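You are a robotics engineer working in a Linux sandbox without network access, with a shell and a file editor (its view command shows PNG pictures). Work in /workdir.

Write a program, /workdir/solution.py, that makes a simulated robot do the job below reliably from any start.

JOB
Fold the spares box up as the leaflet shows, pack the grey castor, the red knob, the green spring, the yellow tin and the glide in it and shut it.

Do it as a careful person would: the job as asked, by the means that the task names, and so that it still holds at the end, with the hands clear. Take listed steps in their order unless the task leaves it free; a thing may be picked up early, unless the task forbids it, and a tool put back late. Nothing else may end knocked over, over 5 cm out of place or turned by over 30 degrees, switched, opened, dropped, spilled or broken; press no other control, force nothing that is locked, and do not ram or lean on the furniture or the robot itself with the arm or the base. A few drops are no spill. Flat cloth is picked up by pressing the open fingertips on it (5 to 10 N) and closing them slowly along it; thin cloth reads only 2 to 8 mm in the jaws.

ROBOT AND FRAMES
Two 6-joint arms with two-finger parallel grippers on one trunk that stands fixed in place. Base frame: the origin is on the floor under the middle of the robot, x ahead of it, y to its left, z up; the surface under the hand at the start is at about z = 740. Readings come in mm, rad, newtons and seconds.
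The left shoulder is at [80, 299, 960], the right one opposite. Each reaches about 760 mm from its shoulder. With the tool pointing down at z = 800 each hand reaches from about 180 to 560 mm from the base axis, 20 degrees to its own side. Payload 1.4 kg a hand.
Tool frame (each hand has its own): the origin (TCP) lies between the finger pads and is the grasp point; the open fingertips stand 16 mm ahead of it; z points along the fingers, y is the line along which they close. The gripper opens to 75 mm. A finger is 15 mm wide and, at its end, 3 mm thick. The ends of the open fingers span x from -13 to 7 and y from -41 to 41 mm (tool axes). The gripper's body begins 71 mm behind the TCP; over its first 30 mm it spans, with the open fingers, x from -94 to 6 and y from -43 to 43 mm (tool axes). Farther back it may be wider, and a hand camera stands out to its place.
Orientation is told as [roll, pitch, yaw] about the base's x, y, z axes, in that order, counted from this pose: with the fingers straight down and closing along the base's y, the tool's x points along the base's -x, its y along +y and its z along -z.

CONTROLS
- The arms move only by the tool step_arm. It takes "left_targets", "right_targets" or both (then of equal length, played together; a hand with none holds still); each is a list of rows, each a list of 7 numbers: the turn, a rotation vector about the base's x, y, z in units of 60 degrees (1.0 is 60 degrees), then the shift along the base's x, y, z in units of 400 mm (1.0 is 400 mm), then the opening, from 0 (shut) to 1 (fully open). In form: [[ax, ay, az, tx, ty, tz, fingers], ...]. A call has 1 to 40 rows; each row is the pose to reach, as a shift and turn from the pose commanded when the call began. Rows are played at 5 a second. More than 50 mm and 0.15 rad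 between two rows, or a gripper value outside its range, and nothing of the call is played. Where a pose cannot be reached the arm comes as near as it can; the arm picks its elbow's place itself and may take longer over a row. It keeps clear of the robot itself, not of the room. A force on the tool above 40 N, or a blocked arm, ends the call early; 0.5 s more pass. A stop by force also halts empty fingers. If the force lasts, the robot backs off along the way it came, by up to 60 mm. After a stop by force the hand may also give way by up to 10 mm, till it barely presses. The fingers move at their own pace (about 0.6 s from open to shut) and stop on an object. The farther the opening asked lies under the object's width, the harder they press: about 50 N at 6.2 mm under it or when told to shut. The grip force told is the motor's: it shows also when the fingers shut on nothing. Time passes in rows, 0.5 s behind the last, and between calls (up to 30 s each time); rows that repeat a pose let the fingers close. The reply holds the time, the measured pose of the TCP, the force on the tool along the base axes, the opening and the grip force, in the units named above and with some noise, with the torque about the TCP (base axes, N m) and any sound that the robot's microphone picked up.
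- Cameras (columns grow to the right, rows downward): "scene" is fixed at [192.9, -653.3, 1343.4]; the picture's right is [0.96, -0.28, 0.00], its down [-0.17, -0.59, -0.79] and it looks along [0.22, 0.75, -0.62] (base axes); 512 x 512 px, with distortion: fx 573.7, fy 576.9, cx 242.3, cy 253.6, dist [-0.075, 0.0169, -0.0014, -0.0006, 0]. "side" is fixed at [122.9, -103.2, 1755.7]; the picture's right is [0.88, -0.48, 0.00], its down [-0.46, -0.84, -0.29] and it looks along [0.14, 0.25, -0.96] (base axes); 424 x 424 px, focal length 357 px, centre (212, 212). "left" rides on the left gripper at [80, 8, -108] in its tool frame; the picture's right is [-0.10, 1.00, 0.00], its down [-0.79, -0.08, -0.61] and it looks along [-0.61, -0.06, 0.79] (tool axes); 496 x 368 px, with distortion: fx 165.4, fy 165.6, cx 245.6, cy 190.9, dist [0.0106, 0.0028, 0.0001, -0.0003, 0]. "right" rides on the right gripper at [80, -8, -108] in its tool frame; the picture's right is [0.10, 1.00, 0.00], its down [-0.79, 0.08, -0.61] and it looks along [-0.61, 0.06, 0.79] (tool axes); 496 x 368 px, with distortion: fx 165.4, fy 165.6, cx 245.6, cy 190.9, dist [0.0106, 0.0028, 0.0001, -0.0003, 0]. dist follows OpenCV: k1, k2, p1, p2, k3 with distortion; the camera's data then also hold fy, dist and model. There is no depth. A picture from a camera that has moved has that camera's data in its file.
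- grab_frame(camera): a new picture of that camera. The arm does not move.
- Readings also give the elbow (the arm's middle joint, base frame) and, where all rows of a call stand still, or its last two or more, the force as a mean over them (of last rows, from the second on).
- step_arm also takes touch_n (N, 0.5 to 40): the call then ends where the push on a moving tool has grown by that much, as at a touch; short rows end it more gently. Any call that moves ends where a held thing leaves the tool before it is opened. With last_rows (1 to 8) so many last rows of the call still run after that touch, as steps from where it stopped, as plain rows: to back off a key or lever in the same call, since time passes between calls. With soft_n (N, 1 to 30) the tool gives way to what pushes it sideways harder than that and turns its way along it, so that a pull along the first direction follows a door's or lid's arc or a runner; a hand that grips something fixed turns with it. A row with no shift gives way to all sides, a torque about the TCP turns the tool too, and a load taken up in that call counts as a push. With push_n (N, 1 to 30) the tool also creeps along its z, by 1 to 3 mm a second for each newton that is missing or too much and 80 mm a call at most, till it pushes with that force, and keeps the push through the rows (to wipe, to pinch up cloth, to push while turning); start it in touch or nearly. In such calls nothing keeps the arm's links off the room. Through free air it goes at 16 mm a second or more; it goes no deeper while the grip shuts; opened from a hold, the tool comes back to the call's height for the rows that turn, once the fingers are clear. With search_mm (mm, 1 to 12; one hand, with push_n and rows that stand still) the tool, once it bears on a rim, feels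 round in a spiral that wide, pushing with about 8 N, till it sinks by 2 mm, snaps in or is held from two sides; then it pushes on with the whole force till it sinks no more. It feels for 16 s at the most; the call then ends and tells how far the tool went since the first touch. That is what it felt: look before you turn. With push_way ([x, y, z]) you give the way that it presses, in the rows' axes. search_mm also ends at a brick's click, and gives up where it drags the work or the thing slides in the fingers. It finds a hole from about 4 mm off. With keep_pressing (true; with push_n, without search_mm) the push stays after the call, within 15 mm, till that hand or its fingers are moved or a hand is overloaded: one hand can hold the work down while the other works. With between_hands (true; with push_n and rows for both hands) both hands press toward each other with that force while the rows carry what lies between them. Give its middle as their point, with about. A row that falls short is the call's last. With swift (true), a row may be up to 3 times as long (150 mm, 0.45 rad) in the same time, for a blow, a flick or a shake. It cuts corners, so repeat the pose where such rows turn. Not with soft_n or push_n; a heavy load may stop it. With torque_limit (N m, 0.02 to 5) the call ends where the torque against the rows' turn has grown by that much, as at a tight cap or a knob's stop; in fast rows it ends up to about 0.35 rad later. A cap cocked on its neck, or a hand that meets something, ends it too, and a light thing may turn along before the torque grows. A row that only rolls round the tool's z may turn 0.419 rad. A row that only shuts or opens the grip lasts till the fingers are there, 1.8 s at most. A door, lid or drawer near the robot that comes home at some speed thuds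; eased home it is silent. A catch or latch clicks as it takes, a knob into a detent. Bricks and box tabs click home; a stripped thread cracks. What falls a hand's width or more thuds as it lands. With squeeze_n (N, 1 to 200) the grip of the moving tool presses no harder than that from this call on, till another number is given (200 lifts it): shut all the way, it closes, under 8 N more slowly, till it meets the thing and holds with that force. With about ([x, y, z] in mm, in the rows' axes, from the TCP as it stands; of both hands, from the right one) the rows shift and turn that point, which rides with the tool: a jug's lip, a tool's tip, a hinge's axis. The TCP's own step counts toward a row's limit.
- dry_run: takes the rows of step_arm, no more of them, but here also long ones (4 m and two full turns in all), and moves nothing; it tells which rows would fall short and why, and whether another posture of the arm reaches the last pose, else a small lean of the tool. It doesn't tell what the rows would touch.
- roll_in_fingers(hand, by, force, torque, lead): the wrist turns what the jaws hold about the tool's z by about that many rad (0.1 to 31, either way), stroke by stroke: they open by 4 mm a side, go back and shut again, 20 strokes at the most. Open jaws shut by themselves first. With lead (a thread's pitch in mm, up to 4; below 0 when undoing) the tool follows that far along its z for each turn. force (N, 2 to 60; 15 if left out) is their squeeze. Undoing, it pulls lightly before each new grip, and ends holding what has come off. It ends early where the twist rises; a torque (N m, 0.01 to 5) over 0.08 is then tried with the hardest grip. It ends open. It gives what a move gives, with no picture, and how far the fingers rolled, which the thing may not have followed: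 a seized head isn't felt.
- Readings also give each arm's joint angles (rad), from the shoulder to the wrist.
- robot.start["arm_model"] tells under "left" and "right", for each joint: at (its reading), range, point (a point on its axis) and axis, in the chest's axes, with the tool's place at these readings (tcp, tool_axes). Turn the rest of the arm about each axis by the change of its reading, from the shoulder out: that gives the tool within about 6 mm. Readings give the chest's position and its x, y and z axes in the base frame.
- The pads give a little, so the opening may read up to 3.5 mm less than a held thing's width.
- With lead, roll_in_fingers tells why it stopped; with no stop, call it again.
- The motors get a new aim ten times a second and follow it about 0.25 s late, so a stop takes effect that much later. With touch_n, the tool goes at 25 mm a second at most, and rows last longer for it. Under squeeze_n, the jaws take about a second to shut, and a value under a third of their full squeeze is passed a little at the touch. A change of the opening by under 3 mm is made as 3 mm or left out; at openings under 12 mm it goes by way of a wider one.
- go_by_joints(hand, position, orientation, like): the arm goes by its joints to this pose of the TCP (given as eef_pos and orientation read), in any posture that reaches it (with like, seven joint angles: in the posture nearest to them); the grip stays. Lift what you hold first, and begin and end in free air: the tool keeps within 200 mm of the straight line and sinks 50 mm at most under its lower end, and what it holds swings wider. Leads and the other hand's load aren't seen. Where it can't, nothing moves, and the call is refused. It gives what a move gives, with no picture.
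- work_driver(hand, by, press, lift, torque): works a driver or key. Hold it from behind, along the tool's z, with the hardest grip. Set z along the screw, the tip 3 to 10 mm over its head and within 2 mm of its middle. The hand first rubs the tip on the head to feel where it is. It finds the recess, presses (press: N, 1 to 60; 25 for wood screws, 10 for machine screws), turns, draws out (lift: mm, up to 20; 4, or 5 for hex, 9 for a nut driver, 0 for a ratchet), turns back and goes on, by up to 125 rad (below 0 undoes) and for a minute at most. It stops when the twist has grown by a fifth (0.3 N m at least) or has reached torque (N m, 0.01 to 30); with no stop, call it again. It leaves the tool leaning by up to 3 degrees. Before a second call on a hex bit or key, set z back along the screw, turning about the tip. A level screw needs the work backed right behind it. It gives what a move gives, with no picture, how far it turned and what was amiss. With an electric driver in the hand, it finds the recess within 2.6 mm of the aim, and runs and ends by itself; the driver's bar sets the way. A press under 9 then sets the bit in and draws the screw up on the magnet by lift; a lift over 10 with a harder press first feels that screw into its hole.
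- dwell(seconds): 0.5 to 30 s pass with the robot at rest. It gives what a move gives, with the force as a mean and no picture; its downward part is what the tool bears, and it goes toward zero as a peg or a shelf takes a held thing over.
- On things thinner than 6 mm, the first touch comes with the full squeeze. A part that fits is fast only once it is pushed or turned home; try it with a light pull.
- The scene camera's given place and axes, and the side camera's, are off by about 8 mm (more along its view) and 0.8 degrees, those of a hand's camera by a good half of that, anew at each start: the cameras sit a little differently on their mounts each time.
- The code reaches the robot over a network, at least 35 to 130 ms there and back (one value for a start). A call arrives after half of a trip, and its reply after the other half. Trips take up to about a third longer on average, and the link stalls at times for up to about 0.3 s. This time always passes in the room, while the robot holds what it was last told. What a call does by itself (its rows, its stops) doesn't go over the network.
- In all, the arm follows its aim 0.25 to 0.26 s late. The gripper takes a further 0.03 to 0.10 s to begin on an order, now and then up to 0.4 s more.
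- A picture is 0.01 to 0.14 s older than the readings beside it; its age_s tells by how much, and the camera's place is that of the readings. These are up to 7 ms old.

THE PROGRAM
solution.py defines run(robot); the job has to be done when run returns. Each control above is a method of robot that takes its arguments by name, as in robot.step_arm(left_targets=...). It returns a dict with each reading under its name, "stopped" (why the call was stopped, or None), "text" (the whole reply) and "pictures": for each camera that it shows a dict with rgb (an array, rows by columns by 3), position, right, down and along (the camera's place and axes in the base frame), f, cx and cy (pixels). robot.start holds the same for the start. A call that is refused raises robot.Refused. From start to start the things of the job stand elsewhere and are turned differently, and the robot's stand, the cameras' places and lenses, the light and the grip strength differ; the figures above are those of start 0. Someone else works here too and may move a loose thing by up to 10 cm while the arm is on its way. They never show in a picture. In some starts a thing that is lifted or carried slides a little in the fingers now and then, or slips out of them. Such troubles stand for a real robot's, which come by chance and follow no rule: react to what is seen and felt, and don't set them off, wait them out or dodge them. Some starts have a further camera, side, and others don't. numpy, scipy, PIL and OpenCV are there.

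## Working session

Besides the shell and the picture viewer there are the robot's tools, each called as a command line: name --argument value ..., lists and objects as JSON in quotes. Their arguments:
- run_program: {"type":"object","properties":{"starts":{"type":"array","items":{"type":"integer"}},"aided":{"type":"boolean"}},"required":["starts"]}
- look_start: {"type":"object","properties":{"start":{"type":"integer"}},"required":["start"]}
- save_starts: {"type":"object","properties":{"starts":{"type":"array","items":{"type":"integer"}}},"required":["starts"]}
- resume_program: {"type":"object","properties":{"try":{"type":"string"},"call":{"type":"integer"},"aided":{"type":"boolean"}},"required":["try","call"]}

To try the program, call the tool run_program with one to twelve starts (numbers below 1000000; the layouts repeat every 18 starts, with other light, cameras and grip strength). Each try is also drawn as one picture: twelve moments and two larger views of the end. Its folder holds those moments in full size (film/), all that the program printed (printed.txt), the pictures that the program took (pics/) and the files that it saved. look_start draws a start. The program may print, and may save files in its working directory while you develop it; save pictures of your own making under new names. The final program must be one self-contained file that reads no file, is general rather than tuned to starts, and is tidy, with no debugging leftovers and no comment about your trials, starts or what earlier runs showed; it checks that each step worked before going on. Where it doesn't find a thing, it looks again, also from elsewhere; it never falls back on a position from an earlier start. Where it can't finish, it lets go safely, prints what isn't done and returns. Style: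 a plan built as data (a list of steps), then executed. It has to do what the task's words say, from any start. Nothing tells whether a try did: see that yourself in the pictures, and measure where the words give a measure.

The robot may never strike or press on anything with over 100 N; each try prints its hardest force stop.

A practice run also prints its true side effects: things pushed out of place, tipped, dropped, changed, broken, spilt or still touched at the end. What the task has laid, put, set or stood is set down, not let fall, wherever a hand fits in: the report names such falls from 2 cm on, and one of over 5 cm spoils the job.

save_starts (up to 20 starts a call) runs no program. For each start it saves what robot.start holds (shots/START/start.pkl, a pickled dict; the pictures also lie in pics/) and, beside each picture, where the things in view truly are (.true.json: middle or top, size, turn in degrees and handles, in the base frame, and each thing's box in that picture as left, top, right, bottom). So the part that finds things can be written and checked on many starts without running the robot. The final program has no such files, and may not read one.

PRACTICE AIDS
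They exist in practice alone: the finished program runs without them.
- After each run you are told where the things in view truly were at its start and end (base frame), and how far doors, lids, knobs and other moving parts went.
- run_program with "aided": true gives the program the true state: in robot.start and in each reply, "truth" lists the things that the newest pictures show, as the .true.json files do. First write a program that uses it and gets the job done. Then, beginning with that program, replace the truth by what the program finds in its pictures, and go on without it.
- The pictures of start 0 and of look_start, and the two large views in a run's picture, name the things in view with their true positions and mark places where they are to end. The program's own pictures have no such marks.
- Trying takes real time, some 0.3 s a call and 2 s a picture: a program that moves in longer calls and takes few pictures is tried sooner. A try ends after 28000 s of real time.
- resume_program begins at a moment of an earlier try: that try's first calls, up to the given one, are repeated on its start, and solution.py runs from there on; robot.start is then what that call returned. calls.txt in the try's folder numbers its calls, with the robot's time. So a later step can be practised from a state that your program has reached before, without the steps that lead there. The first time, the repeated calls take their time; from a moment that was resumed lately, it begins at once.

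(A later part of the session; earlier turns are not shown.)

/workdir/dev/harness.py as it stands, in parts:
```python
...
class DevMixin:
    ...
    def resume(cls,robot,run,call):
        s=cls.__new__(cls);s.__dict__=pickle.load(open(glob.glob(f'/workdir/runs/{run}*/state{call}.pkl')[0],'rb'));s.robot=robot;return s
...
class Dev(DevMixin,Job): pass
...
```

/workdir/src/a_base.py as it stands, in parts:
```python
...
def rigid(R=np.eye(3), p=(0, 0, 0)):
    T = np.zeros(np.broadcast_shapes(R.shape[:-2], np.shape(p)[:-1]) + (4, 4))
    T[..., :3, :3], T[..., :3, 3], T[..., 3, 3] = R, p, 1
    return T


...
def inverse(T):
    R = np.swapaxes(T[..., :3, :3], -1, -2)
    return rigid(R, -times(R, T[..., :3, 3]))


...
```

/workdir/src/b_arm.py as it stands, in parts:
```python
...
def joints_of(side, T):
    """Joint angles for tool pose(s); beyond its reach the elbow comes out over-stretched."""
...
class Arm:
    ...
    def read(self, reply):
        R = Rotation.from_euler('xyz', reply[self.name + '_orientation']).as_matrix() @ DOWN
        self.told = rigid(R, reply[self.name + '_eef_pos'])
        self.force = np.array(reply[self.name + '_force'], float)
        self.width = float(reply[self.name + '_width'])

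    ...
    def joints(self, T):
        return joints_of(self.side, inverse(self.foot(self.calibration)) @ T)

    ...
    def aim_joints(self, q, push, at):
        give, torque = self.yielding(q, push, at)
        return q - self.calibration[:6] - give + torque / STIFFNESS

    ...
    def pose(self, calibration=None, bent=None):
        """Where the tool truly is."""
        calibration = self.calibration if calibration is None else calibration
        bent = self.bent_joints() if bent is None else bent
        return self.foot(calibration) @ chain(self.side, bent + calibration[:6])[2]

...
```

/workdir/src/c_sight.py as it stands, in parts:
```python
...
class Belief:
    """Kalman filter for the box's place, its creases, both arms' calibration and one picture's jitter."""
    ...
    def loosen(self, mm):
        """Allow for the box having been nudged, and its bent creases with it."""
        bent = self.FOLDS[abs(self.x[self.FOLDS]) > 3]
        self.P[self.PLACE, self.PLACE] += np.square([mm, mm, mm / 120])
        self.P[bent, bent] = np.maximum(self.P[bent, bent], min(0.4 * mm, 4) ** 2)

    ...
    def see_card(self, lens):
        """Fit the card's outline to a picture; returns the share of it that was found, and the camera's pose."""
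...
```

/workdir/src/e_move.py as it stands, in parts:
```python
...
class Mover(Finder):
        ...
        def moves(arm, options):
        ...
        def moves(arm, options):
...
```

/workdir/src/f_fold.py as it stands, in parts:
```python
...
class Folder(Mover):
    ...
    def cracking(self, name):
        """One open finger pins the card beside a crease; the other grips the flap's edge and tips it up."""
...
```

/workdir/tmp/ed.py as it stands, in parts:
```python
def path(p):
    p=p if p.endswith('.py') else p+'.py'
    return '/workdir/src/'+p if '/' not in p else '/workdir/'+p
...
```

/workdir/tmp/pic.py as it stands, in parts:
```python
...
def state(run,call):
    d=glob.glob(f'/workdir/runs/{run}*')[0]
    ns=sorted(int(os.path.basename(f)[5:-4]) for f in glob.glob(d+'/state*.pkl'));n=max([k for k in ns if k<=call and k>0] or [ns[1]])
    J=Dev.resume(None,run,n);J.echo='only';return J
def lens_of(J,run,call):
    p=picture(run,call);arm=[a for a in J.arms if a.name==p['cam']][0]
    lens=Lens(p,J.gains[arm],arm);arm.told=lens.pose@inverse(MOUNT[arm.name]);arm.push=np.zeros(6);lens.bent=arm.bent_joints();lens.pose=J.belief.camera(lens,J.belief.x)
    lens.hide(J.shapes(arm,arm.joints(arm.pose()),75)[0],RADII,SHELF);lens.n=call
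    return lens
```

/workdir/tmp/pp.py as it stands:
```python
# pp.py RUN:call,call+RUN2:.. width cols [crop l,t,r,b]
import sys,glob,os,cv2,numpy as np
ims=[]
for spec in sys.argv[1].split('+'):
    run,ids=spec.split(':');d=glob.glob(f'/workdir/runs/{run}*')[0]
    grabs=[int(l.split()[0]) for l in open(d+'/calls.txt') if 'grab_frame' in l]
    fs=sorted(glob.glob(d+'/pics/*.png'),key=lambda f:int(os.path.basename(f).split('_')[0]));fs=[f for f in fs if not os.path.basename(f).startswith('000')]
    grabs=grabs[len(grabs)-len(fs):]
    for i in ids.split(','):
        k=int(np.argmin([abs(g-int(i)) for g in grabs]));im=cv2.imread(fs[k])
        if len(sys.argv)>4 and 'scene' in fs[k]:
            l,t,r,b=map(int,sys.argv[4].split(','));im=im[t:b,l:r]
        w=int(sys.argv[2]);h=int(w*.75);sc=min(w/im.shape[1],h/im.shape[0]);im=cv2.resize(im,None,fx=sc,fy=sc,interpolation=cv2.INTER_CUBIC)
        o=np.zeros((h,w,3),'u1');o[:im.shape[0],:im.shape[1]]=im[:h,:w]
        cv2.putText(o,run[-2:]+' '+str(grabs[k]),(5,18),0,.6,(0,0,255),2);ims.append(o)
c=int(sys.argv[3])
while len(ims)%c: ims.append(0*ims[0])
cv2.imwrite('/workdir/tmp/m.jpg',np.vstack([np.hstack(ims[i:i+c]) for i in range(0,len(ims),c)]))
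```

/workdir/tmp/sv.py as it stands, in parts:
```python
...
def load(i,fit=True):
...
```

View /workdir/tmp/m.jpg

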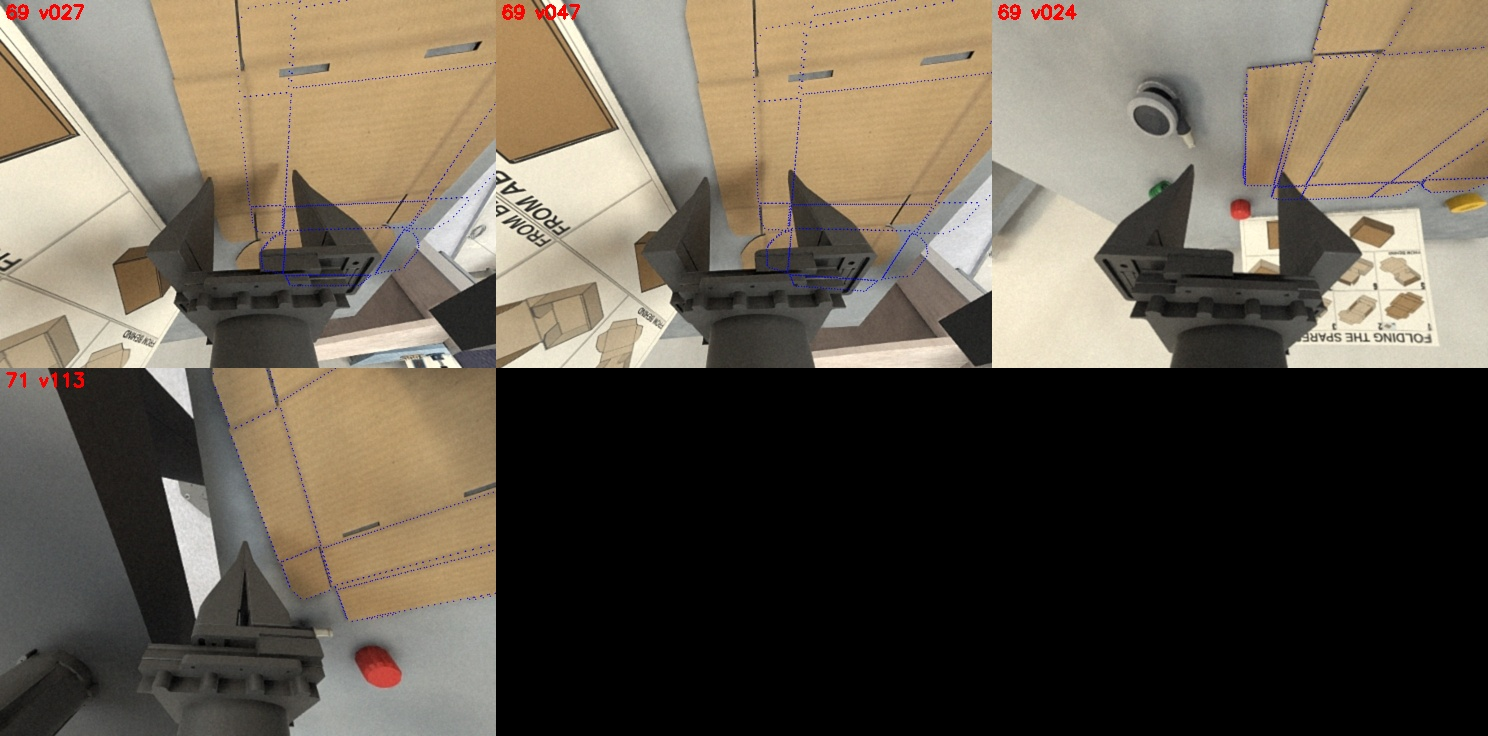

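```bash
cd /workdir; for s in 55 58 62; do echo "## $s"; awk '/===== 13/,/END/' runs/068_start$s/log.txt | grep -v -E 'fit |view |route' | sed -E "s/ +/ /g; s/\[ /[/g; s/(inner|front|top|[LR](be|fe|side))=[0-9]+ ?//g" | cut -c1-150 | head -48; done
```

```text
## 55
703 ===== 13 shut the lid t=1536 real=2332
703 room 1 383,-57,14:0.7 0s
703 choose swinging_lid 0.73 left [0. -60. -42. 0.] [0. -71. -90. 0. 32.] 0.2s
707 hold [-6 -74 59] plan [0 -71 61] w0.0 [0 0 -11] F [1 3 -13] 
712 choose tucking 0.35 right [0. 0. 0. 32.] None 0.1s
715 #steer [50] [-3 26 99] plan [0 29 97] w0.0 [0 -2 -2] F [2 -4 -4] 378 -58 14.0 back=90 Lwing=93 lid=52 flap=58 Rwing=91 
717 #steer [58] [-3 20 92] plan [0 24 90] w0.0 [0 -2 -3] F [4 -6 -3] 378 -58 14.0 back=90 Lwing=93 lid=60 flap=58 Rwing=91 
719 #steer [58] [-3 20 91] plan [0 24 90] w0.0 [0 -2 -3] F [2 -4 -2] 378 -58 14.0 back=90 Lwing=93 lid=60 flap=58 Rwing=91 
721 #steer [58] [-3 20 91] plan [0 24 90] w0.0 [0 -2 -3] F [3 -3 -2] 378 -58 14.0 back=90 Lwing=93 lid=61 flap=59 Rwing=91 
721 steer [61, 57] [-2 -77 109] plan [0 -74 112] w0.0 [0 0 0] F [2 0 -3] 
723 #steer [58] [-3 20 91] plan [0 24 90] w0.0 [0 -2 -3] F [3 -3 -2] 378 -58 14.0 back=90 Lwing=93 lid=62 flap=82 Rwing=91 
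723 steer [61, 80] [-2 -69 99] plan [0 -68 104] w0.0 [0 3 -1] F [0 2 -1] 
725 #steer [58] [-2 22 89] plan [0 24 90] w0.0 [0 -2 -3] F [2 -3 -1] 378 -58 14.0 back=85 Lwing=93 lid=69 flap=95 
725 steer [61, 100] [-6 -59 92] plan [0 -60 99] w0.0 [0 5 -2] F [5 2 -1] 
727 #steer [58] [-2 22 89] plan [0 24 90] w0.0 [0 -2 -3] F [2 -3 -2] 378 -58 14.0 back=85 Lwing=93 lid=70 flap=108 
727 steer [61, 114] [-7 -53 90] plan [0 -55 96] w0.0 [0 6 -2] F [0 5 -2] 
729 #steer [58] [-2 22 89] plan [0 24 90] w0.0 [0 -2 -3] F [2 -3 -3] 378 -58 14.0 back=85 Lwing=93 lid=70 flap=108 
729 steer [61, 114] [-7 -53 90] plan [0 -55 96] w0.0 [0 6 -2] F [0 4 -2] 
731 #steer [58] [-2 22 89] plan [0 24 90] w0.0 [0 -2 -3] F [2 -3 -1] 378 -58 14.0 back=85 Lwing=93 lid=70 flap=108 
731 steer [61, 114] [-7 -53 90] plan [0 -55 96] w0.0 [0 6 -2] F [1 4 -2] 
733 #steer [69] [-2 16 78] plan [0 18 81] w0.0 [0 -3 -8] F [1 -2 -8] 378 -57 14.0 back=86 Lwing=92 lid=79 flap=114 
733 steer [69, 114] [-7 -56 65] plan [0 -60 78] w0.0 [0 8 -3] F [0 3 -1] 
735 #steer [76] [-2 14 73] plan [0 16 74] w0.0 [0 -2 -8] F [1 -4 -8] 378 -57 14.0 back=87 Lwing=92 lid=83 flap=115 
735 steer [76, 114] [-7 -56 53] plan [0 -62 61] w0.0 [0 8 -2] F [1 3 -2] 
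737 #steer [82] [-2 12 60] plan [0 14 68] w0.0 [0 -1 -9] F [-1 0 -5] 378 -61 14.0 back=88 Lwing=92 lid=95 flap=85 
739 #steer [82] [-2 12 60] plan [0 14 68] w0.0 [0 -1 -9] F [-1 0 -6] 378 -61 14.0 back=88 Lwing=92 lid=95 flap=85 
743 #steer [92] [-2 9 60] plan [0 12 58] w0.0 [0 0 -12] F [1 -2 -14] 378 -61 14.0 back=90 Lwing=92 lid=92 flap=88 Rwing=90 
745 #steer [92] [-3 9 60] plan [0 12 58] w0.0 [0 0 -12] F [1 -3 -15] 378 -61 14.0 back=90 Lwing=92 lid=92 flap=88 Rwing=90 
747 #steer [92] [-3 9 60] plan [0 12 58] w0.0 [0 0 -12] F [1 -2 -13] 378 -61 14.0 back=90 Lwing=92 lid=92 flap=88 Rwing=90 
754 B 382 -60 14.2 Lwing=92 Rwing=92 back=88 flap=85 lid=92 
756 T 378 -61 14.0 back=88 Lwing=92 lid=95 flap=85 Rwing=90 
756 choose holding 0.02 right [0. -45. 90. 0. 0.] None 0.1s
761 *pressed [-8 -48 53] plan [0 -45 56] w0.0 [0 0 -19] F [1 0 -23] 378 -61 14.0 back=88 Lwing=92 lid=95 flap=85 Rwing=90 
767 B 383 -60 14.2 Lwing=92 Rwing=92 back=87 flap=85 lid=92 
769 T 378 -61 14.0 back=88 Lwing=92 lid=95 flap=85 Rwing=90 
777 END t=1673 real=2568 cpu=194 378 -61 14.0 back=88 Lwing=92 lid=95 flap=85 Rwing=90 
## 58
573 ===== 13 shut the lid t=1200 real=1914
573 room 1 402,-14,6:0.7 0s
573 choose swinging_lid 0.73 left [0. -30. -42. 0.] [0. -71. -90. 0. 32.] 0.2s
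577 hold [-6 -71 61] plan [0 -71 61] w0.0 [0 0 -11] F [1 3 -14] 
582 choose tucking 0.37 right [0. 0. 0. 32.] None 0.1s
585 #steer [50] [-3 25 98] plan [0 29 97] w0.0 [0 -2 -2] F [0 -3 -4] 396 -16 6.0 back=90 Lwing=91 lid=54 flap=55 Rwing=89 
587 #steer [58] [-3 21 92] plan [0 24 91] w0.0 [0 -2 -3] F [2 -3 -3] 396 -16 6.0 back=90 Lwing=91 lid=61 flap=55 Rwing=89 
589 #steer [58] [-3 21 92] plan [0 24 91] w0.0 [0 -2 -3] F [1 -2 -4] 396 -16 6.0 back=90 Lwing=91 lid=61 flap=55 Rwing=89 
591 #steer [58] [-3 20 92] plan [0 24 91] w0.0 [0 -2 -3] F [0 -2 -4] 396 -16 6.0 back=90 Lwing=91 lid=61 flap=55 Rwing=89 
591 steer [61, 53] [-1 -73 115] plan [0 -74 115] w0.0 [0 0 0] F [0 0 -1] 
593 #steer [58] [-2 21 91] plan [0 24 91] w0.0 [0 -2 -3] F [1 -2 -2] 396 -16 6.0 back=90 Lwing=91 lid=62 flap=80 Rwing=89 
593 steer [61, 80] [-2 -66 104] plan [0 -68 104] w0.0 [0 3 -1] F [-1 3 -2] 
595 #steer [58] [-2 22 89] plan [0 24 91] w0.0 [0 -2 -3] F [1 -2 -3] 396 -14 6.0 back=85 Lwing=91 lid=70 flap=93 Rwing=89 
595 steer [61, 100] [-3 -57 96] plan [0 -60 99] w0.0 [0 5 -2] F [-3 3 -2] 
597 #steer [58] [-1 22 89] plan [0 24 91] w0.0 [0 -2 -3] F [1 -2 -3] 395 -3 6.0 back=86 Lwing=91 lid=74 flap=86 Rwing=89 
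597 steer [61, 114] [-6 -49 91] plan [0 -54 97] w0.0 [0 6 -2] F [-1 3 -1] 
599 #steer [58] [-1 22 89] plan [0 24 91] w0.0 [0 -2 -3] F [1 -2 -3] 394 -3 6.0 back=86 Lwing=91 lid=74 flap=86 Rwing=89 
599 steer [61, 114] [-6 -49 91] plan [0 -54 97] w0.0 [0 6 -2] F [1 4 -3] 
601 #steer [58] [-1 22 89] plan [0 24 91] w0.0 [0 -2 -3] F [0 -3 -4] 394 -3 6.0 back=86 Lwing=91 lid=74 flap=86 Rwing=89 
601 steer [61, 114] [-6 -49 91] plan [0 -54 97] w0.0 [0 6 -2] F [1 4 -2] 
603 #steer [69] [-1 18 85] plan [0 18 82] w0.0 [0 -3 -8] F [2 -6 -12] 394 -2 6.0 back=89 Lwing=90 lid=73 flap=88 Rwing=89 
603 steer [69, 114] [-5 -56 76] plan [0 -60 78] w0.0 [0 8 -3] F [0 4 -4] 
605 #steer [76] [-1 16 86] plan [0 16 75] w0.0 [0 -2 -9] F [3 -9 -15] 394 -2 6.0 back=90 Lwing=90 lid=71 flap=91 Rwing=89 
605 steer [76, 114] [-5 -61 60] plan [0 -62 61] w0.0 [0 8 -2] F [0 5 -3] 
607 #steer [82] [1 9 69] plan [0 14 70] w0.0 [0 -2 -11] F [-1 -1 -9] 397 -8 5.0 back=90 Lwing=90 lid=86 flap=35 Rwing=89 
609 #steer [82] [1 9 69] plan [0 14 70] w0.0 [0 -2 -11] F [-2 -1 -9] 397 -8 5.0 back=90 Lwing=90 lid=86 flap=34 Rwing=89 
614 #steer [50] [-5 28 90] plan [0 29 97] w0.0 [0 -2 -2] F [-2 2 3] 395 -7 5.0 back=85 Lwing=90 lid=71 flap=43 Rwing=89 
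616 #steer [58] [-4 23 86] plan [0 24 91] w0.0 [0 -2 -3] F [2 -3 -2] 395 -7 5.0 back=86 Lwing=90 lid=74 flap=43 Rwing=89 
618 #steer [58] [-4 23 86] plan [0 24 91] w0.0 [0 -2 -3] F [1 -3 -2] 395 -7 5.0 back=86 Lwing=90 lid=74 flap=43 Rwing=89 
620 #steer [58] [-4 23 86] plan [0 24 91] w0.0 [0 -2 -3] F [2 -2 -3] 395 -7 5.0 back=86 Lwing=90 lid=74 flap=43 Rwing=89 
620 steer [64, 58] [-1 -76 103] plan [0 -77 103] w0.0 [0 0 0] F [0 0 -1] 
622 #steer [58] [-4 23 86] plan [0 24 91] w0.0 [0 -2 -3] F [1 -3 -3] 395 -7 5.0 back=86 Lwing=90 lid=75 flap=47 Rwing=89 
622 steer [64, 80] [-2 -64 95] plan [0 -70 96] w0.0 [0 3 -1] F [-1 0 -2] 
624 #steer [58] [-4 23 86] plan [0 24 91] w0.0 [0 -2 -3] F [2 -2 -3] 394 -4 5.0 back=86 Lwing=90 lid=76 flap=61 Rwing=89 
624 steer [64, 100] [-3 -56 90] plan [0 -63 91] w0.0 [0 5 -1] F [2 3 -1] 
626 #steer [58] [-3 23 85] plan [0 24 91] w0.0 [0 -2 -3] F [2 -1 -2] 392 2 4.0 back=86 Lwing=90 lid=77 flap=68 Rwing=89 
626 steer [64, 114] [-5 -49 86] plan [0 -57 89] w0.0 [0 6 -2] F [-3 3 -1] 
628 #steer [58] [-3 23 85] plan [0 24 91] w0.0 [0 -2 -3] F [2 -2 -2] 392 2 4.0 back=86 Lwing=90 lid=77 flap=68 Rwing=89 
628 steer [64, 114] [-5 -49 86] plan [0 -57 89] w0.0 [0 6 -2] F [0 3 -2] 
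630 #steer [58] [-3 23 85] plan [0 24 91] w0.0 [0 -2 -3] F [2 -3 -3] 392 2 4.0 back=86 Lwing=90 lid=77 flap=68 Rwing=89 
630 steer [64, 114] [-5 -49 86] plan [0 -57 89] w0.0 [0 6 -2] F [0 3 -2] 
632 #steer [69] [-4 17 70] plan [0 18 82] w0.0 [0 -3 -8] F [0 -2 -4] 392 3 4.0 back=90 Lwing=90 lid=85 flap=45 Rwing=89 
632 steer [69, 114] [-5 -45 74] plan [0 -60 78] w0.0 [0 8 -3] F [0 1 -3] 
634 #steer [76] [-4 16 68] plan [0 16 75] w0.0 [0 -2 -8] F [3 -3 -8] 392 2 4.0 back=90 Lwing=90 lid=86 flap=30 Rwing=89 
634 steer [76, 114] [-5 -43 65] plan [0 -62 61] w0.0 [0 8 -2] F [2 1 -2] 
636 #steer [82] [-3 14 67] plan [0 14 70] w0.0 [0 -1 -9] F [2 -5 -10] 393 0 4.0 back=90 Lwing=90 lid=87 flap=26 Rwing=89 
638 #steer [82] [-3 14 67] plan [0 14 70] w0.0 [0 -1 -9] F [2 -5 -11] 393 0 4.0 back=90 Lwing=90 lid=87 flap=26 Rwing=89 
643 #steer [50] [-5 28 91] plan [0 29 97] w0.0 [0 -2 -2] F [-1 1 2] 393 0 4.0 back=85 Lwing=90 lid=73 flap=43 Rwing=89 
## 62
609 ===== 13 shut the lid t=1291 real=1967
609 room 1 405,-16,7:0.7 0s
609 choose swinging_lid 0.73 left [0. -30. -42. 0.] [0. -71. -90. 0. 32.] 0.3s
613 hold [-5 -72 60] plan [0 -71 61] w0.0 [0 0 -11] F [2 3 -13] 
618 choose tucking 0.35 right [0. 0. 0. 32.] None 0.1s
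621 #steer [50] [-3 27 96] plan [0 29 97] w0.0 [0 -2 -2] F [5 -4 -5] 410 -22 6.0 back=90 Lwing=89 lid=52 flap=55 Rwing=90 
623 #steer [58] [-3 23 90] plan [0 24 91] w0.0 [0 -2 -3] F [0 -2 -3] 410 -22 6.0 back=90 Lwing=89 lid=60 flap=55 Rwing=90 
625 #steer [58] [-3 22 89] plan [0 24 91] w0.0 [0 -2 -3] F [2 -2 -4] 410 -22 6.0 back=90 Lwing=89 lid=61 flap=55 Rwing=90 
627 #steer [58] [-3 22 89] plan [0 24 91] w0.0 [0 -2 -3] F [1 -2 -3] 410 -22 6.0 back=90 Lwing=89 lid=61 flap=56 Rwing=90 
627 steer [62, 54] [-1 -75 113] plan [0 -75 112] w0.0 [0 0 0] F [-1 2 -1] 
629 #steer [58] [-3 23 89] plan [0 24 91] w0.0 [0 -2 -3] F [2 -3 -4] 410 -22 6.0 back=90 Lwing=89 lid=62 flap=80 Rwing=90 
629 steer [62, 80] [-1 -66 102] plan [0 -68 102] w0.0 [0 3 -1] F [-1 2 -3] 
631 #steer [58] [-2 24 86] plan [0 24 91] w0.0 [0 -2 -3] F [2 -2 -3] 410 -21 6.0 back=85 Lwing=89 lid=71 flap=92 Rwing=90 
631 steer [62, 100] [-3 -57 96] plan [0 -61 97] w0.0 [0 5 -2] F [3 3 -3] 
633 #steer [58] [-1 25 85] plan [0 24 91] w0.0 [0 -2 -3] F [1 -2 -1] 410 -12 5.0 back=86 Lwing=89 lid=74 flap=82 Rwing=90 
633 steer [62, 114] [-5 -51 92] plan [0 -55 95] w0.0 [0 6 -2] F [6 4 -1] 
635 #steer [58] [-1 25 85] plan [0 24 91] w0.0 [0 -2 -3] F [3 -3 -2] 409 -12 5.0 back=86 Lwing=89 lid=74 flap=82 Rwing=90 
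635 steer [62, 114] [-5 -51 92] plan [0 -55 95] w0.0 [0 6 -2] F [2 4 -2] 
637 #steer [58] [-1 25 85] plan [0 24 91] w0.0 [0 -2 -3] F [1 -2 -2] 409 -12 5.0 back=86 Lwing=89 lid=74 flap=82 Rwing=90 
637 steer [62, 114] [-5 -51 92] plan [0 -55 95] w0.0 [0 6 -2] F [3 5 -2] 
639 #steer [69] [-1 23 81] plan [0 18 82] w0.0 [0 -3 -8] F [1 -9 -12] 409 -11 5.0 back=86 Lwing=88 lid=77 flap=82 Rwing=89 
639 steer [69, 114] [-5 -53 85] plan [0 -60 78] w0.0 [0 8 -3] F [5 6 -7] 
641 #steer [76] [-1 23 80] plan [0 16 75] w0.0 [0 -2 -8] F [2 -10 -15] 409 -11 5.0 back=86 Lwing=88 lid=76 flap=82 Rwing=89 
641 steer [76, 114] [-5 -53 84] plan [0 -62 61] w0.0 [0 8 -2] F [1 6 -10] 
643 #steer [82] [-2 15 66] plan [0 14 70] w0.0 [0 -2 -10] F [1 -5 -11] 409 -12 5.0 back=90 Lwing=88 lid=86 flap=30 
645 #steer [82] [-2 15 66] plan [0 14 70] w0.0 [0 -2 -10] F [1 -4 -10] 409 -12 5.0 back=90 Lwing=88 lid=86 flap=30 
650 #steer [50] [-6 28 90] plan [0 29 97] w0.0 [0 -2 -2] F [-3 2 2] 408 -13 5.0 back=85 Lwing=88 lid=71 flap=43 Rwing=89 
652 #steer [58] [-7 25 84] plan [0 24 91] w0.0 [0 -2 -3] F [2 -1 -3] 408 -13 5.0 back=86 Lwing=88 lid=74 flap=43 Rwing=89 
654 #steer [58] [-6 25 84] plan [0 24 91] w0.0 [0 -2 -3] F [2 -3 -2] 408 -13 5.0 back=86 Lwing=88 lid=74 flap=43 Rwing=89 
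656 #steer [58] [-6 25 84] plan [0 24 91] w0.0 [0 -2 -3] F [1 -1 -2] 408 -13 5.0 back=86 Lwing=88 lid=74 flap=43 
656 steer [65, 58] [-1 -76 102] plan [0 -77 102] w0.0 [0 0 0] F [0 0 -1] 
658 #steer [58] [-6 25 84] plan [0 24 91] w0.0 [0 -2 -3] F [2 -1 -3] 408 -13 5.0 back=86 Lwing=88 lid=74 flap=48 
658 steer [65, 80] [-2 -65 95] plan [0 -71 94] w0.0 [0 3 -1] F [3 0 -2] 
660 #steer [58] [-6 24 84] plan [0 24 91] w0.0 [0 -2 -3] F [2 -3 -2] 408 -12 5.0 back=86 Lwing=88 lid=75 flap=67 
660 steer [65, 100] [-3 -59 89] plan [0 -63 90] w0.0 [0 5 -1] F [-3 1 -1] 
662 #steer [58] [-6 25 84] plan [0 24 91] w0.0 [0 -2 -3] F [2 -2 -2] 408 -11 5.0 back=86 Lwing=88 lid=75 flap=82 
662 steer [65, 114] [-3 -53 85] plan [0 -57 88] w0.0 [0 6 -2] F [0 5 -2] 
664 #steer [58] [-6 25 84] plan [0 24 91] w0.0 [0 -2 -3] F [3 -2 -3] 408 -11 5.0 back=86 Lwing=88 lid=75 flap=82 
664 steer [65, 114] [-3 -53 85] plan [0 -57 88] w0.0 [0 6 -2] F [0 5 -2] 
666 #steer [58] [-6 25 84] plan [0 24 91] w0.0 [0 -2 -3] F [3 -2 -2] 408 -11 5.0 back=86 Lwing=88 lid=75 flap=82 
666 steer [65, 114] [-3 -53 85] plan [0 -57 88] w0.0 [0 6 -2] F [1 5 -1] 
668 #steer [69] [-6 23 81] plan [0 18 82] w0.0 [0 -3 -8] F [5 -9 -12] 408 -11 5.0 back=86 Lwing=88 lid=76 flap=84 
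668 steer [69, 114] [-3 -54 81] plan [0 -60 78] w0.0 [0 8 -3] F [-2 4 -6] 
670 #steer [76] [-6 19 81] plan [0 16 75] w0.0 [0 -2 -8] F [3 -10 -14] 408 -11 5.0 back=90 Lwing=88 lid=71 flap=90 
670 steer [76, 114] [-5 -60 67] plan [0 -62 61] w0.0 [0 8 -2] F [4 6 -6] 
672 #steer [82] [-2 10 67] plan [0 14 70] w0.0 [0 -2 -10] F [0 -1 -8] 412 -19 5.0 back=89 Lwing=88 lid=87 flap=36 
674 #steer [82] [-2 10 67] plan [0 14 70] w0.0 [0 -2 -10] F [0 0 -8] 412 -19 5.0 back=89 Lwing=88 lid=87 flap=35 
679 #steer [50] [-6 28 89] plan [0 29 97] w0.0 [0 -2 -2] F [-4 1 3] 412 -19 5.0 back=85 Lwing=88 lid=69 flap=43 Rwing=89 
```

```bash
cd /workdir; for s in 54 59 66 64; do echo "## $s"; awk '/===== 13/,/END/' runs/068_start$s/log.txt | grep -E '#steer|choose|TROUBLE' | sed -E "s/ +/ /g; s/\[ /[/g; s/(inner|front|top|[LR](be|fe|side|wing))=[0-9]+ ?//g; s/plan.* F/F/" | cut -c1-110 | head -16; done
```

```text
## 54
925 choose swinging_lid 0.99 left [0. 0. -42. 0.] [0. -71. -45. 0. 32.] 0.2s
933 choose tucking 0.34 right [0. 0. 0. 32.] None 0.1s
936 #steer [50] [-4 25 99] F [3 -1 -4] 406 -13 -7.0 back=90 lid=55 flap=58 
938 #steer [58] [-4 19 91] F [-1 -2 -3] 406 -13 -7.0 back=90 lid=63 flap=58 
940 #steer [58] [-4 19 91] F [1 0 -3] 406 -13 -7.0 back=90 lid=63 flap=58 
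942 #steer [58] [-4 19 91] F [1 0 -3] 406 -13 -7.0 back=90 lid=64 flap=58 
944 #steer [58] [-4 20 90] F [0 -2 -3] 406 -13 -7.0 back=90 lid=65 flap=69 
946 #steer [58] [-4 21 89] F [1 -1 -3] 406 -13 -7.0 back=88 lid=68 flap=87 
948 #steer [58] [-3 22 87] F [1 -1 -3] 407 -6 -7.0 back=86 lid=74 flap=86 
950 #steer [58] [-3 22 87] F [0 -1 -4] 407 -6 -7.0 back=86 lid=74 flap=86 
952 #steer [58] [-3 22 87] F [1 -1 -5] 407 -6 -7.0 back=86 lid=74 flap=85 
954 #steer [69] [-3 21 84] F [2 -7 -11] 407 -5 -7.0 back=86 lid=76 flap=84 
956 #steer [76] [-3 21 84] F [3 -8 -15] 407 -5 -7.0 back=86 lid=76 flap=84 
958 #steer [82] [-4 13 68] F [-1 -3 -12] 406 -7 -7.0 back=90 lid=86 flap=29 
960 #steer [82] [-4 13 68] F [0 -4 -11] 406 -7 -7.0 back=90 lid=86 flap=29 
965 #steer [50] [-6 25 93] F [2 -1 1] 406 -7 -7.0 back=85 lid=70 flap=44 
## 59
849 choose swinging_lid 1.02 left [0. 0. -42. 0.] [0. -71. -45. 0. 32.] 0.2s
858 choose tucking 0.35 right [0. 0. 0. 32.] None 0.2s
861 #steer [50] [-4 25 97] F [2 -2 -3] 401 -14 -7.0 back=90 lid=55 flap=58 
863 #steer [58] [-4 21 90] F [1 -1 -4] 401 -14 -7.0 back=90 lid=62 flap=58 
865 #steer [58] [-4 21 90] F [0 -1 -3] 401 -14 -7.0 back=90 lid=62 flap=58 
867 #steer [58] [-4 21 90] F [0 0 -4] 401 -14 -7.0 back=90 lid=63 flap=58 
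869 #steer [58] [-4 21 90] F [0 -1 -4] 401 -14 -7.0 back=90 lid=64 flap=73 
871 #steer [58] [-3 22 88] F [2 -1 -3] 401 -14 -7.0 back=86 lid=70 flap=90 
873 #steer [58] [-3 23 87] F [4 -2 -4] 403 -8 -7.0 back=86 lid=73 flap=86 
875 #steer [58] [-3 23 87] F [1 0 -4] 403 -8 -7.0 back=86 lid=73 flap=86 
877 #steer [58] [-3 23 87] F [2 -3 -4] 403 -8 -7.0 back=86 lid=73 flap=86 
879 #steer [69] [-3 21 83] F [3 -8 -11] 403 -7 -7.0 back=86 lid=76 flap=83 
881 #steer [76] [-3 21 83] F [4 -8 -15] 403 -7 -7.0 back=86 lid=76 flap=83 
883 #steer [82] [-3 14 68] F [-1 -3 -12] 402 -9 -7.0 back=90 lid=86 flap=30 
885 #steer [82] [-3 14 68] F [0 -4 -10] 402 -9 -7.0 back=90 lid=86 flap=30 
890 #steer [50] [-7 25 89] F [2 0 1] 401 -9 -7.0 back=85 lid=72 flap=45 
## 66
613 choose swinging_lid 0.73 left [0. -30. -42. 0.] [0. -71. -90. 0. 32.] 0.4s
622 choose tucking 0.36 right [0. 0. 0. 42.] None 0.1s
625 #steer [50] [-5 26 98] F [-1 -2 -2] 407 -14 6.0 back=90 lid=53 flap=56 
627 #steer [58] [-5 22 92] F [0 -2 -4] 407 -14 6.0 back=90 lid=60 flap=56 
629 #steer [58] [-5 22 92] F [1 -2 -3] 407 -14 6.0 back=90 lid=60 flap=56 
631 #steer [58] [-5 22 91] F [1 -2 -4] 407 -14 6.0 back=90 lid=60 flap=56 
633 #steer [58] [-5 22 91] F [0 -2 -2] 407 -14 6.0 back=90 lid=62 flap=78 
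635 #steer [58] [-4 23 88] F [2 -2 -4] 407 -14 6.0 back=85 lid=71 flap=93 
637 #steer [58] [-4 24 87] F [1 -3 -3] 407 -5 6.0 back=86 lid=73 flap=85 
639 #steer [58] [-4 24 87] F [0 -2 -3] 407 -5 6.0 back=86 lid=73 flap=85 
641 #steer [58] [-4 24 87] F [0 -3 -3] 407 -5 6.0 back=86 lid=73 flap=85 
643 #steer [69] [-4 20 84] F [3 -6 -12] 406 -4 6.0 back=88 lid=74 flap=87 
645 #steer [76] [-4 18 84] F [2 -10 -15] 406 -4 6.0 back=90 lid=71 flap=91 
647 #steer [82] [-3 11 68] F [0 -2 -9] 408 -11 5.0 back=90 lid=86 flap=35 
649 #steer [82] [-3 11 68] F [-1 -2 -8] 408 -11 5.0 back=90 lid=86 flap=35 
654 #steer [50] [-7 28 90] F [-1 2 1] 407 -11 6.0 back=85 lid=70 flap=44 
## 64
793 choose swinging_lid 0.73 left [0. -30. -42. 0.] [0. -71. -90. 0. 32.] 0.6s
802 choose tucking 0.33 right [0. 0. 0. 32.] None 0.1s
805 #steer [50] [-3 24 100] F [3 -2 -3] 408 -54 1.0 back=90 lid=54 flap=62 
807 #steer [58] [-3 20 93] F [5 -2 -4] 408 -54 1.0 back=90 lid=61 flap=62 
809 #steer [58] [-3 19 93] F [2 -3 -4] 408 -54 1.0 back=90 lid=61 flap=62 
811 #steer [58] [-3 19 93] F [2 -2 -3] 408 -54 1.0 back=90 lid=61 flap=63 
813 #steer [58] [-3 20 92] F [2 -1 -2] 408 -54 1.0 back=89 lid=64 flap=81 
815 #steer [58] [-3 21 90] F [5 -3 -4] 408 -54 1.0 back=87 lid=67 flap=99 
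817 #steer [58] [-3 22 90] F [3 -3 -4] 408 -54 1.0 back=85 lid=70 flap=113 
819 #steer [58] [-3 22 89] F [3 -4 -4] 408 -54 1.0 back=85 lid=70 flap=113 
821 #steer [58] [-3 22 89] F [3 -3 -4] 408 -54 1.0 back=85 lid=70 flap=113 
823 #steer [69] [-3 16 79] F [1 -4 -8] 408 -54 1.0 back=87 lid=79 flap=117 
825 #steer [76] [-3 14 71] F [-1 -3 -6] 408 -54 1.0 back=87 lid=86 flap=115 
827 #steer [82] [-4 11 61] F [-1 0 -6] 406 -59 0.0 back=88 lid=95 
829 #steer [82] [-4 11 61] F [0 0 -6] 406 -59 0.0 back=88 lid=95 
833 #steer [92] [-2 9 62] F [3 -1 -13] 406 -60 0.0 back=88 lid=95 flap=85 
```

```bash
cd /workdir; head -14 runs/068_start69/log.txt | cut -c1-120; cat > tmp/c1.py <<'E'
from pic import *
np.set_printoptions(precision=1,suppress=True,linewidth=200)
for r in sorted(glob.glob('/workdir/runs/068*'))+sorted(glob.glob('/workdir/runs/067*')):
    run=os.path.basename(r)
    ns=sorted(int(os.path.basename(f)[5:-4]) for f in glob.glob(r+'/state*.pkl'))
    if len(ns)<3: continue
    out=[]
    for n in (ns[1],ns[-1]):
        J=Dev.resume(None,run,n);b=J.belief
        for a in ('left',):
            i=Belief.ARM[a];out.append((np.degrees(b.x[i[:6]]),np.degrees(np.sqrt(np.diag(b.P))[i[:6]]),b.x[i[6:9]],b.x[i[12:15]]))
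    print(run,*out[0],'->',out[1][0])
E
cd tmp; export OMP_NUM_THREADS=1; python3 c1.py
```

```text
0 ===== 0 find the blank and the spares t=0 real=0
12   fit True [3, 4, 7, 8, 11, 12] 0.90 d [-39.1   5.9   0.8]
24   fit True [15] 0.98 d [-0.7  0.5  0. ]
24   fit True [16] 0.97 d [-0.3 -0.3 -0. ]
24   fit True [19] 0.92 d [-0.1 -0.1  0. ]
24   fit True [20] 0.68 d [ 0.   0.1 -0. ]
24   fit True [23] 0.98 d [-0.1  0.2 -0. ]
24   fit True [24] 0.93 d [-0.  -0.   0.1]
24 grey castor [ 307 -254]/0 true [ 327 -252  760]/5 tilt 90
24 red knob [ 540 -188]/0 true [ 559 -187  756]/-10 tilt 0
24 green spring [ 456 -322]/120 true [ 476 -321  753]/124 tilt 90
24 yellow tin [578 286]/0 true [597 285 751]/251 tilt 0
24 glide [453 457]/0 true [469 457 760]/63 tilt 0
24 ===== 1 fold the side walls up t=48 real=93
068_start54 [ 0.3 -0.6 -0.  -1.   0.1  0.7] [0.4 0.2 0.2 0.2 0.1 0.1] [ 1.2 -1.7 -5.4] [-4.6  2.5  0.3] -> [ 0.4 -0.6 -0.2 -0.9  0.3  0.7]
068_start55 [-0.4 -0.7  0.5 -0.6 -1.6 -0.7] [0.4 0.4 0.4 0.3 0.3 0.4] [ 0.2 -2.7 11. ] [ 2.9  2.4 -0.2] -> [-0.4 -1.   0.5 -0.6 -1.3 -0.6]
068_start57 [-0.1 -0.4  0.5 -1.5  0.6  2.3] [0.4 0.3 0.2 0.2 0.2 0.2] [-1.5 -1.1  0.1] [ 1.7  1.8 -1.1] -> [ 0.  -0.2  0.3 -1.3  0.9  2.4]
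068_start58 [-0.6 -0.5  0.1  0.1 -2.  -0.8] [0.4 0.4 0.4 0.3 0.3 0.3] [-5.7  3.7  3.3] [ 3.5  3.5 -1.6] -> [-0.6 -0.9  0.3  0.2 -1.9 -0.7]
068_start59 [ 0.  -0.6  0.1 -2.9 -1.  -1.3] [0.4 0.4 0.4 0.3 0.3 0.4] [ 0.4 -1.7 -5.9] [-4.5  1.8 -2.3] -> [-0.   0.3 -0.6 -2.8 -1.  -1.4]
068_start62 [-0.3 -0.7  0.2  3.2  0.8 -2. ] [0.4 0.4 0.4 0.3 0.3 0.4] [-2.3  1.5  2.8] [ 5.1 -0.4 -4.4] -> [-0.1 -0.9 -0.1  3.9  1.5 -1.5]
068_start64 [-0.4 -0.4  0.  -0.8 -1.9 -2.5] [0.4 0.4 0.3 0.2 0.2 0.2] [-4.9 -1.2  5.3] [-0.3  2.6 -4.1] -> [-0.2 -0.5  0.2 -0.9 -1.8 -2.4]
068_start65 [ 0.1 -0.5  0.1 -1.2 -0.6 -1. ] [0.4 0.4 0.3 0.3 0.2 0.2] [2.2 2.8 4. ] [-6.4  3.5  0.3] -> [ 0.2 -0.8  0.3 -1.3 -0.5 -0.9]
068_start66 [-0.2 -0.8  0.5  0.9 -0.1 -0. ] [0.4 0.5 0.4 0.4 0.3 0.4] [ 1.   2.1 -6.3] [ 0.7  0.5 -5.4] -> [-0.1 -0.6  0.4  1.   0.2  0.2]
068_start68 [ 0.2 -0.5  0.4 -0.   0.5 -3.4] [0.4 0.5 0.4 0.3 0.3 0.3] [-0.5 -0.3  1.3] [-1.1 -1.  -0.3] -> [ 0.4 -0.6  0.7 -0.1  0.7 -3.2]
068_start69 [-0.2 -0.6  0.5  5.3 -0.5  0.9] [0.4 0.4 0.4 0.3 0.3 0.4] [-6.5 -0.3 -8.3] [ 4.1  2.  -4.8] -> [-0.2 -0.3 -0.1  5.7 -0.2  1. ]
068_start71 [-0.7 -0.  -0.3  2.2 -1.8 -0.2] [0.4 0.4 0.4 0.3 0.2 0.3] [-1.1 -4.9  0.7] [ 6.6  1.  -1.5] -> [-0.7 -0.2 -0.2  2.3 -1.7 -0.2]
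067_start36 [ 0.3 -0.7  0.2 -1.1  0.1  0.5] [0.4 0.4 0.4 0.3 0.3 0.3] [ 0.4 -1.1 -7.6] [-5.1  2.5  0.1] -> [ 0.4 -0.7  0.  -1.   0.4  0.5]
067_start37 [-0.4 -0.7  0.3 -0.7 -1.5 -0.7] [0.4 0.4 0.4 0.3 0.3 0.4] [-1.1 -3.6 -1.2] [ 2.8  1.8 -0.6] -> [-0.4 -1.   0.4 -0.5 -1.2 -0.6]
067_start38 [-0.5 -0.8 -0.  -2.5 -1.9  0.2] [0.4 0.4 0.3 0.3 0.2 0.3] [-2.4 -1.   2.3] [-3.6  5.3 -0.9] -> [-0.6 -0.7 -0.2 -2.4 -1.9  0.2]
067_start39 [-0.1 -0.6  0.4 -1.5  0.6  2. ] [0.4 0.4 0.4 0.3 0.3 0.4] [-6.2  3.1 -6. ] [ 1.   1.7 -1.3] -> [ 0.  -0.2  0.4 -1.4  0.8  2.3]
067_start41 [-0.  -0.5  0.1 -2.9 -1.1 -1.5] [0.4 0.4 0.4 0.3 0.3 0.3] [ 2.3 -5.   4.6] [-4.8  1.1 -2.3] -> [-0.  -0.2 -0.1 -3.  -1.  -1.5]
067_start42 [ 0.  -0.5 -0.1  1.5  1.2 -1.9] [0.4 0.4 0.4 0.3 0.2 0.3] [ 0.  -4.   0.4] [ 3.1 -2.2 -5.9] -> [ 0.2 -0.4 -0.4  1.9  1.5 -1.4]
067_start43 [-0.2 -0.8  0.4 -0.9 -2.2  1.3] [0.4 0.5 0.4 0.3 0.3 0.4] [-4.5  2.9  5.6] [-0.9  0.8 -4.3] -> [-0.2 -0.4  0.2 -0.8 -2.1  1.4]
067_start45 [-0.1 -0.6  0.3  2.4  0.7  1.3] [0.4 0.5 0.4 0.4 0.3 0.4] [-1.8  4.6 -0.6] [ 3.9 -1.6 -2.5] -> [ 0.  -0.7  0.1  2.9  1.   1.8]
067_start46 [-0.2 -0.6  0.3 -0.9 -1.8 -2.4] [0.4 0.4 0.4 0.3 0.2 0.3] [-0.7  1.1 -5.3] [-1.7  0.3 -3.9] -> [-0.  -0.8  0.3 -0.8 -1.7 -2.3]
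067_start49 [-0.3 -0.5  0.3  1.   0.6 -4.3] [0.4 0.4 0.4 0.3 0.3 0.4] [-0.1 -2.7  4.4] [ 1.7 -0.  -2.9] -> [-0.1 -0.6  0.3  1.3  1.1 -3.7]
067_start50 [ 0.2 -0.5  0.4 -0.1 -0.  -3.6] [0.4 0.5 0.4 0.4 0.3 0.4] [2.5 2.7 2.3] [-1.3 -0.3 -1. ] -> [ 0.4 -0.2  0.3 -0.1  0.6 -3.3]
067_start52 [-0.2 -0.5  0.2  0.1 -0.8 -1.2] [0.4 0.4 0.4 0.3 0.3 0.4] [ 5.7 -3.4  6.7] [ 4.7  1.1 -2.8] -> [-0.1 -0.7  0.2  0.5 -0.6 -0.9]
```

```bash
cd /workdir; grep -E '^(28|31|100) !!' runs/068_start69/log.txt | cut -c1-300; cat > tmp/c2.py <<'E'
from pic import *
np.set_printoptions(precision=2,suppress=True,linewidth=200)
run='068_start69'
J=state(run,24);J.quiet=True
for c in (27,47):
    lens=lens_of(J,run,c);arm=lens.arm
    print(c,arm.name,'told',arm.told[:3,3],'q',joints_of(1,arm.told),'true',arm.pose()[:3,3],'box',J.belief.x[:3])
    for dx in (0,10,20,30):
        b=copy.deepcopy(J.belief);b.x[0]+=dx;b.loosen(8);s,p=b.see_card(lens);print(dx,round(s,2),b.x[:3],b.x[Belief.ARM['left']][:6]-J.belief.x[Belief.ARM['left']][:6])
st=J.cracking('right side');m=st.moves(J.arms[0],np.array([0,-1,0,47.]))
print(m[0].pose[:3,3],J.arms[0].joints(m[0].pose),J.arms[0].aim_joints(J.arms[0].joints(m[0].pose),np.zeros(6),TIP))
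print(J.obstacles)
E
cd tmp; export OMP_NUM_THREADS=1; python3 c2.py; python3 pp.py 068_start69:44,45,71 600 3
```

```text
28 !! stopped in row 4 (left hand): the force on the tool passed its limit at 40 N (the readings ('left', array([-11,   6,  -7]), [0.5, 1.3, 0.0, 0.56, 1.18, 1.55, 2.0])
31 !! stopped in row 3 (left hand): the force on the tool passed its limit at 40 N (the readings ('left', array([10, -5, -2]), [0.5, 1.25, 0.0, 0.53, 1.22, 1.54, 1.99])
100 !! stopped in row 2 (left hand): the force on the tool passed its limit at 40 N (the readings ('left', array([-28,   9, -12]), [0.32, 1.01, 0.0, 0.54, 1.2, 1.3, -0.73])
27 left told [543.71 -17.04 829.16] q [0.5  1.24 0.5  1.24 1.55 2.  ] true [527.56  -2.88 818.56] box [391.7   18.23  -0.06]
0 0.06 [391.9   18.21  -0.06] [ 0.  0. -0.  0. -0.  0.]
10 0.1 [405.79  17.32  -0.12] [ 0.  0. -0.  0. -0.  0.]
20 0.16 [420.25  19.9   -0.09] [ 0. -0. -0.  0. -0.  0.]
30 0.16 [422.74  20.73  -0.1 ] [ 0.  0. -0.  0.  0.  0.]
47 left told [557.45 -21.77 855.07] q [0.5  1.21 0.48 1.21 1.54 1.99] true [541.56  -8.19 842.73] box [391.7   18.23  -0.06]
0 0.05 [391.89  18.21  -0.06] [ 0.  0. -0.  0.  0.  0.]
10 0.06 [405.95  18.83  -0.13] [ 0.  0. -0.  0.  0.  0.]
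20 0.22 [424.27  15.31  -0.15] [ 0.  0. -0.  0. -0.  0.]
30 0.22 [425.84  16.57  -0.15] [ 0.  0. -0.  0.  0.  0.]
[509.6   11.66 807.02] [0.5  1.26 0.53 1.41 1.54 2.01] [0.5  1.25 0.52 1.32 1.55 1.99]
[array([[  -0.87,    0.  ,    0.5 , -160.01],
       [   1.  ,    0.  ,    0.  ,  812.  ],
       [   0.  ,    0.  ,    1.  , 1010.  ],
       [   0.  ,    1.  ,    0.  ,  226.  ],
       [   0.  ,   -1.  ,    0.  ,  194.  ]])]
```

```bash
cd /workdir; cat > tmp/c3.py <<'E'
from pic import *
import re
for d in sorted(glob.glob('/workdir/runs/06[5678]*')):
    if not os.path.exists(d+'/log.txt'): continue
    grabs=[int(l.split()[0]) for l in open(d+'/calls.txt') if 'grab_frame' in l]
    fs=sorted(glob.glob(d+'/pics/*.json'),key=lambda f:int(os.path.basename(f).split('_')[0]));fs=[f for f in fs if not os.path.basename(f).startswith('000') and 'true' not in f]
    if len(fs)!=len(grabs): continue
    log=open(d+'/log.txt').read();o=[]
    for g,f in zip(grabs,fs):
        cam=f.split('_')[-1][:-5]
        if cam not in MOUNT: continue
        p=json.load(open(f));U,_,V=np.linalg.svd(np.c_[p['right'],p['down'],p['along']])
        T=rigid(U@V,p['position'])@inverse(MOUNT[cam]);q=joints_of(1 if cam=='left' else -1,T)
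        if q[2]<0.8:
            m=re.search(rf'fit \w+ \[[^\]]*\b{g}\b[^\]]*\] ([\d.]+)',log);o.append(f"{g}:{q[2]:.2f}/{m[1] if m else '-'}")
    if o: print(os.path.basename(d),*o[:14])
E
cd tmp; python3 c3.py; python3 -c "
import pickle;s=pickle.load(open('/workdir/shots/0/start.pkl','rb'));print([(j['range']) for j in s['arm_model']['left']['joints']] if isinstance(s['arm_model']['left'],dict) and 'joints' in s['arm_model']['left'] else s['arm_model']['left'])"; sed -n '24,33p' ../runs/068_start69/calls.txt
```

```text
067_start36 135:0.58/0.95 192:0.64/0.98 246:0.69/0.93 254:0.57/- 369:0.69/0.97 656:0.71/0.88
067_start37 27:0.77/0.97 100:0.77/0.98 134:0.69/0.84 166:0.67/0.84 216:0.48/0.92 223:0.55/-
067_start38 56:0.79/0.98 417:0.77/- 443:0.65/0.79 470:0.66/0.77
067_start39 27:0.73/0.86 44:0.66/0.95 170:0.47/0.95 198:0.70/0.97 771:0.62/0.84
067_start41 44:0.61/0.98 249:0.79/- 365:0.72/0.98 650:0.77/0.96
067_start42 178:0.67/0.94 183:0.69/0.74 194:0.69/0.83 211:0.60/0.96 265:0.60/0.88 279:0.77/0.95 513:0.49/0.97 857:0.78/0.77 863:0.73/0.93 911:0.78/0.37 940:0.75/0.15
067_start43 27:0.74/0.80 45:0.63/0.97 182:0.68/0.97 193:0.74/- 239:0.71/0.97 295:0.70/0.90 302:0.64/- 533:0.69/0.99
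067_start45 64:0.76/0.96 69:0.80/0.77 110:0.57/0.74 127:0.47/0.98 247:0.77/- 254:0.73/0.93 269:0.64/0.94 277:0.58/- 511:0.74/0.98
067_start46 129:0.54/0.93 144:0.71/0.96 200:0.69/0.95 207:0.67/- 746:0.73/0.80 846:0.76/0.67
067_start49 40:0.64/0.98 68:0.65/0.98 104:0.69/0.98 155:0.48/0.96 200:0.75/0.98 211:0.56/0.91 218:0.45/- 388:0.78/- 490:0.63/0.99 771:0.50/0.97
067_start50 114:0.74/0.90 245:0.78/0.95 341:0.74/0.98 463:0.67/0.95 594:0.62/0.81
067_start52 40:0.58/0.96 69:0.63/0.96 153:0.65/0.97 221:0.76/0.97 479:0.80/0.98 593:0.61/0.88
068_start54 321:0.78/0.95 328:0.78/- 379:0.63/0.86 387:0.48/- 475:0.62/0.97 585:0.67/0.92
068_start55 27:0.77/0.97 150:0.76/0.91 195:0.58/0.82 256:0.60/0.85 536:0.79/0.99
068_start57 82:0.70/0.82 99:0.68/0.96 152:0.50/0.88 158:0.63/0.87 231:0.76/0.91 238:0.74/-
068_start58 27:0.69/0.97 45:0.66/0.98 119:0.79/0.95 178:0.52/0.95 185:0.51/- 349:0.78/- 358:0.76/0.98 437:0.64/0.98 516:0.70/0.93 562:0.49/0.80 564:0.59/0.80
068_start59 44:0.58/0.98 112:0.58/0.98 142:0.65/0.78 266:0.76/0.84 274:0.70/- 505:0.73/0.97
068_start62 100:0.78/0.95 136:0.65/0.96 206:0.70/0.95 261:0.72/0.91 472:0.71/0.98 585:0.80/0.80
068_start64 189:0.75/0.93 464:0.76/0.97 522:0.57/0.89 547:0.80/0.93 607:0.60/0.99
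068_start65 39:0.77/0.98 57:0.54/0.94
068_start66 118:0.50/0.86 135:0.73/0.82 191:0.71/0.97 249:0.78/0.74 366:0.67/- 460:0.67/0.91 546:0.62/0.29 548:0.72/0.16
068_start68 129:0.77/0.92
068_start69 27:0.50/0.06 30:0.51/0.62 47:0.48/0.05 50:0.50/0.74 54:0.66/0.87 58:0.50/0.14 120:0.41/0.70 206:0.51/0.05
068_start71 58:0.54/0.98
{'at': [0.03718, 0.36059, 0.0, 1.50779, 1.27217, 1.5776, 0.03648], 'range': [[-2.58309, 3.01942], [-1.53589, 2.05949], [0.0, 0.0], [0.03491, 3.05433], [-1.53589, 1.53589], [0.03491, 3.10669], [-2.05949, 2.05949]], 'point': [[60.0, 300.0, -40.9], [80.0, 299.2, 0.0], [80.0, 299.2, 0.0], [173.1, 295.8, 247.0], [424.7, 286.4, 232.5], [464.3, 284.9, 158.6], [424.8, 286.6, 123.2]], 'axis': [[0.0, 0.0, -1.0], [0.0372, 0.9993, 0.0], [0.0, 0.0, 0.0], [0.0372, 0.9993, 0.0], [0.0372, 0.9993, 0.0], [0.9993, -0.0372, 0.001], [-0.0012, -0.0068, 1.0]], 'slides': [False, False, False, False, False, False, False], 'tcp': [381.0, 287.6, -7.8], 'tool_axes': [[-1.0, 0.0008, -0.0012], [0.0008, 1.0, 0.0068], [0.0012, 0.0068, -1.0]]}
24 47.7 s grab_frame
25 71.1 s step_arm
26 76.5 s step_arm
27 76.5 s grab_frame
28 78.8 s step_arm
29 88.8 s step_arm
30 88.9 s grab_frame
31 90.4 s step_arm
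32 91.8 s step_arm
33 93.0 s step_arm
```

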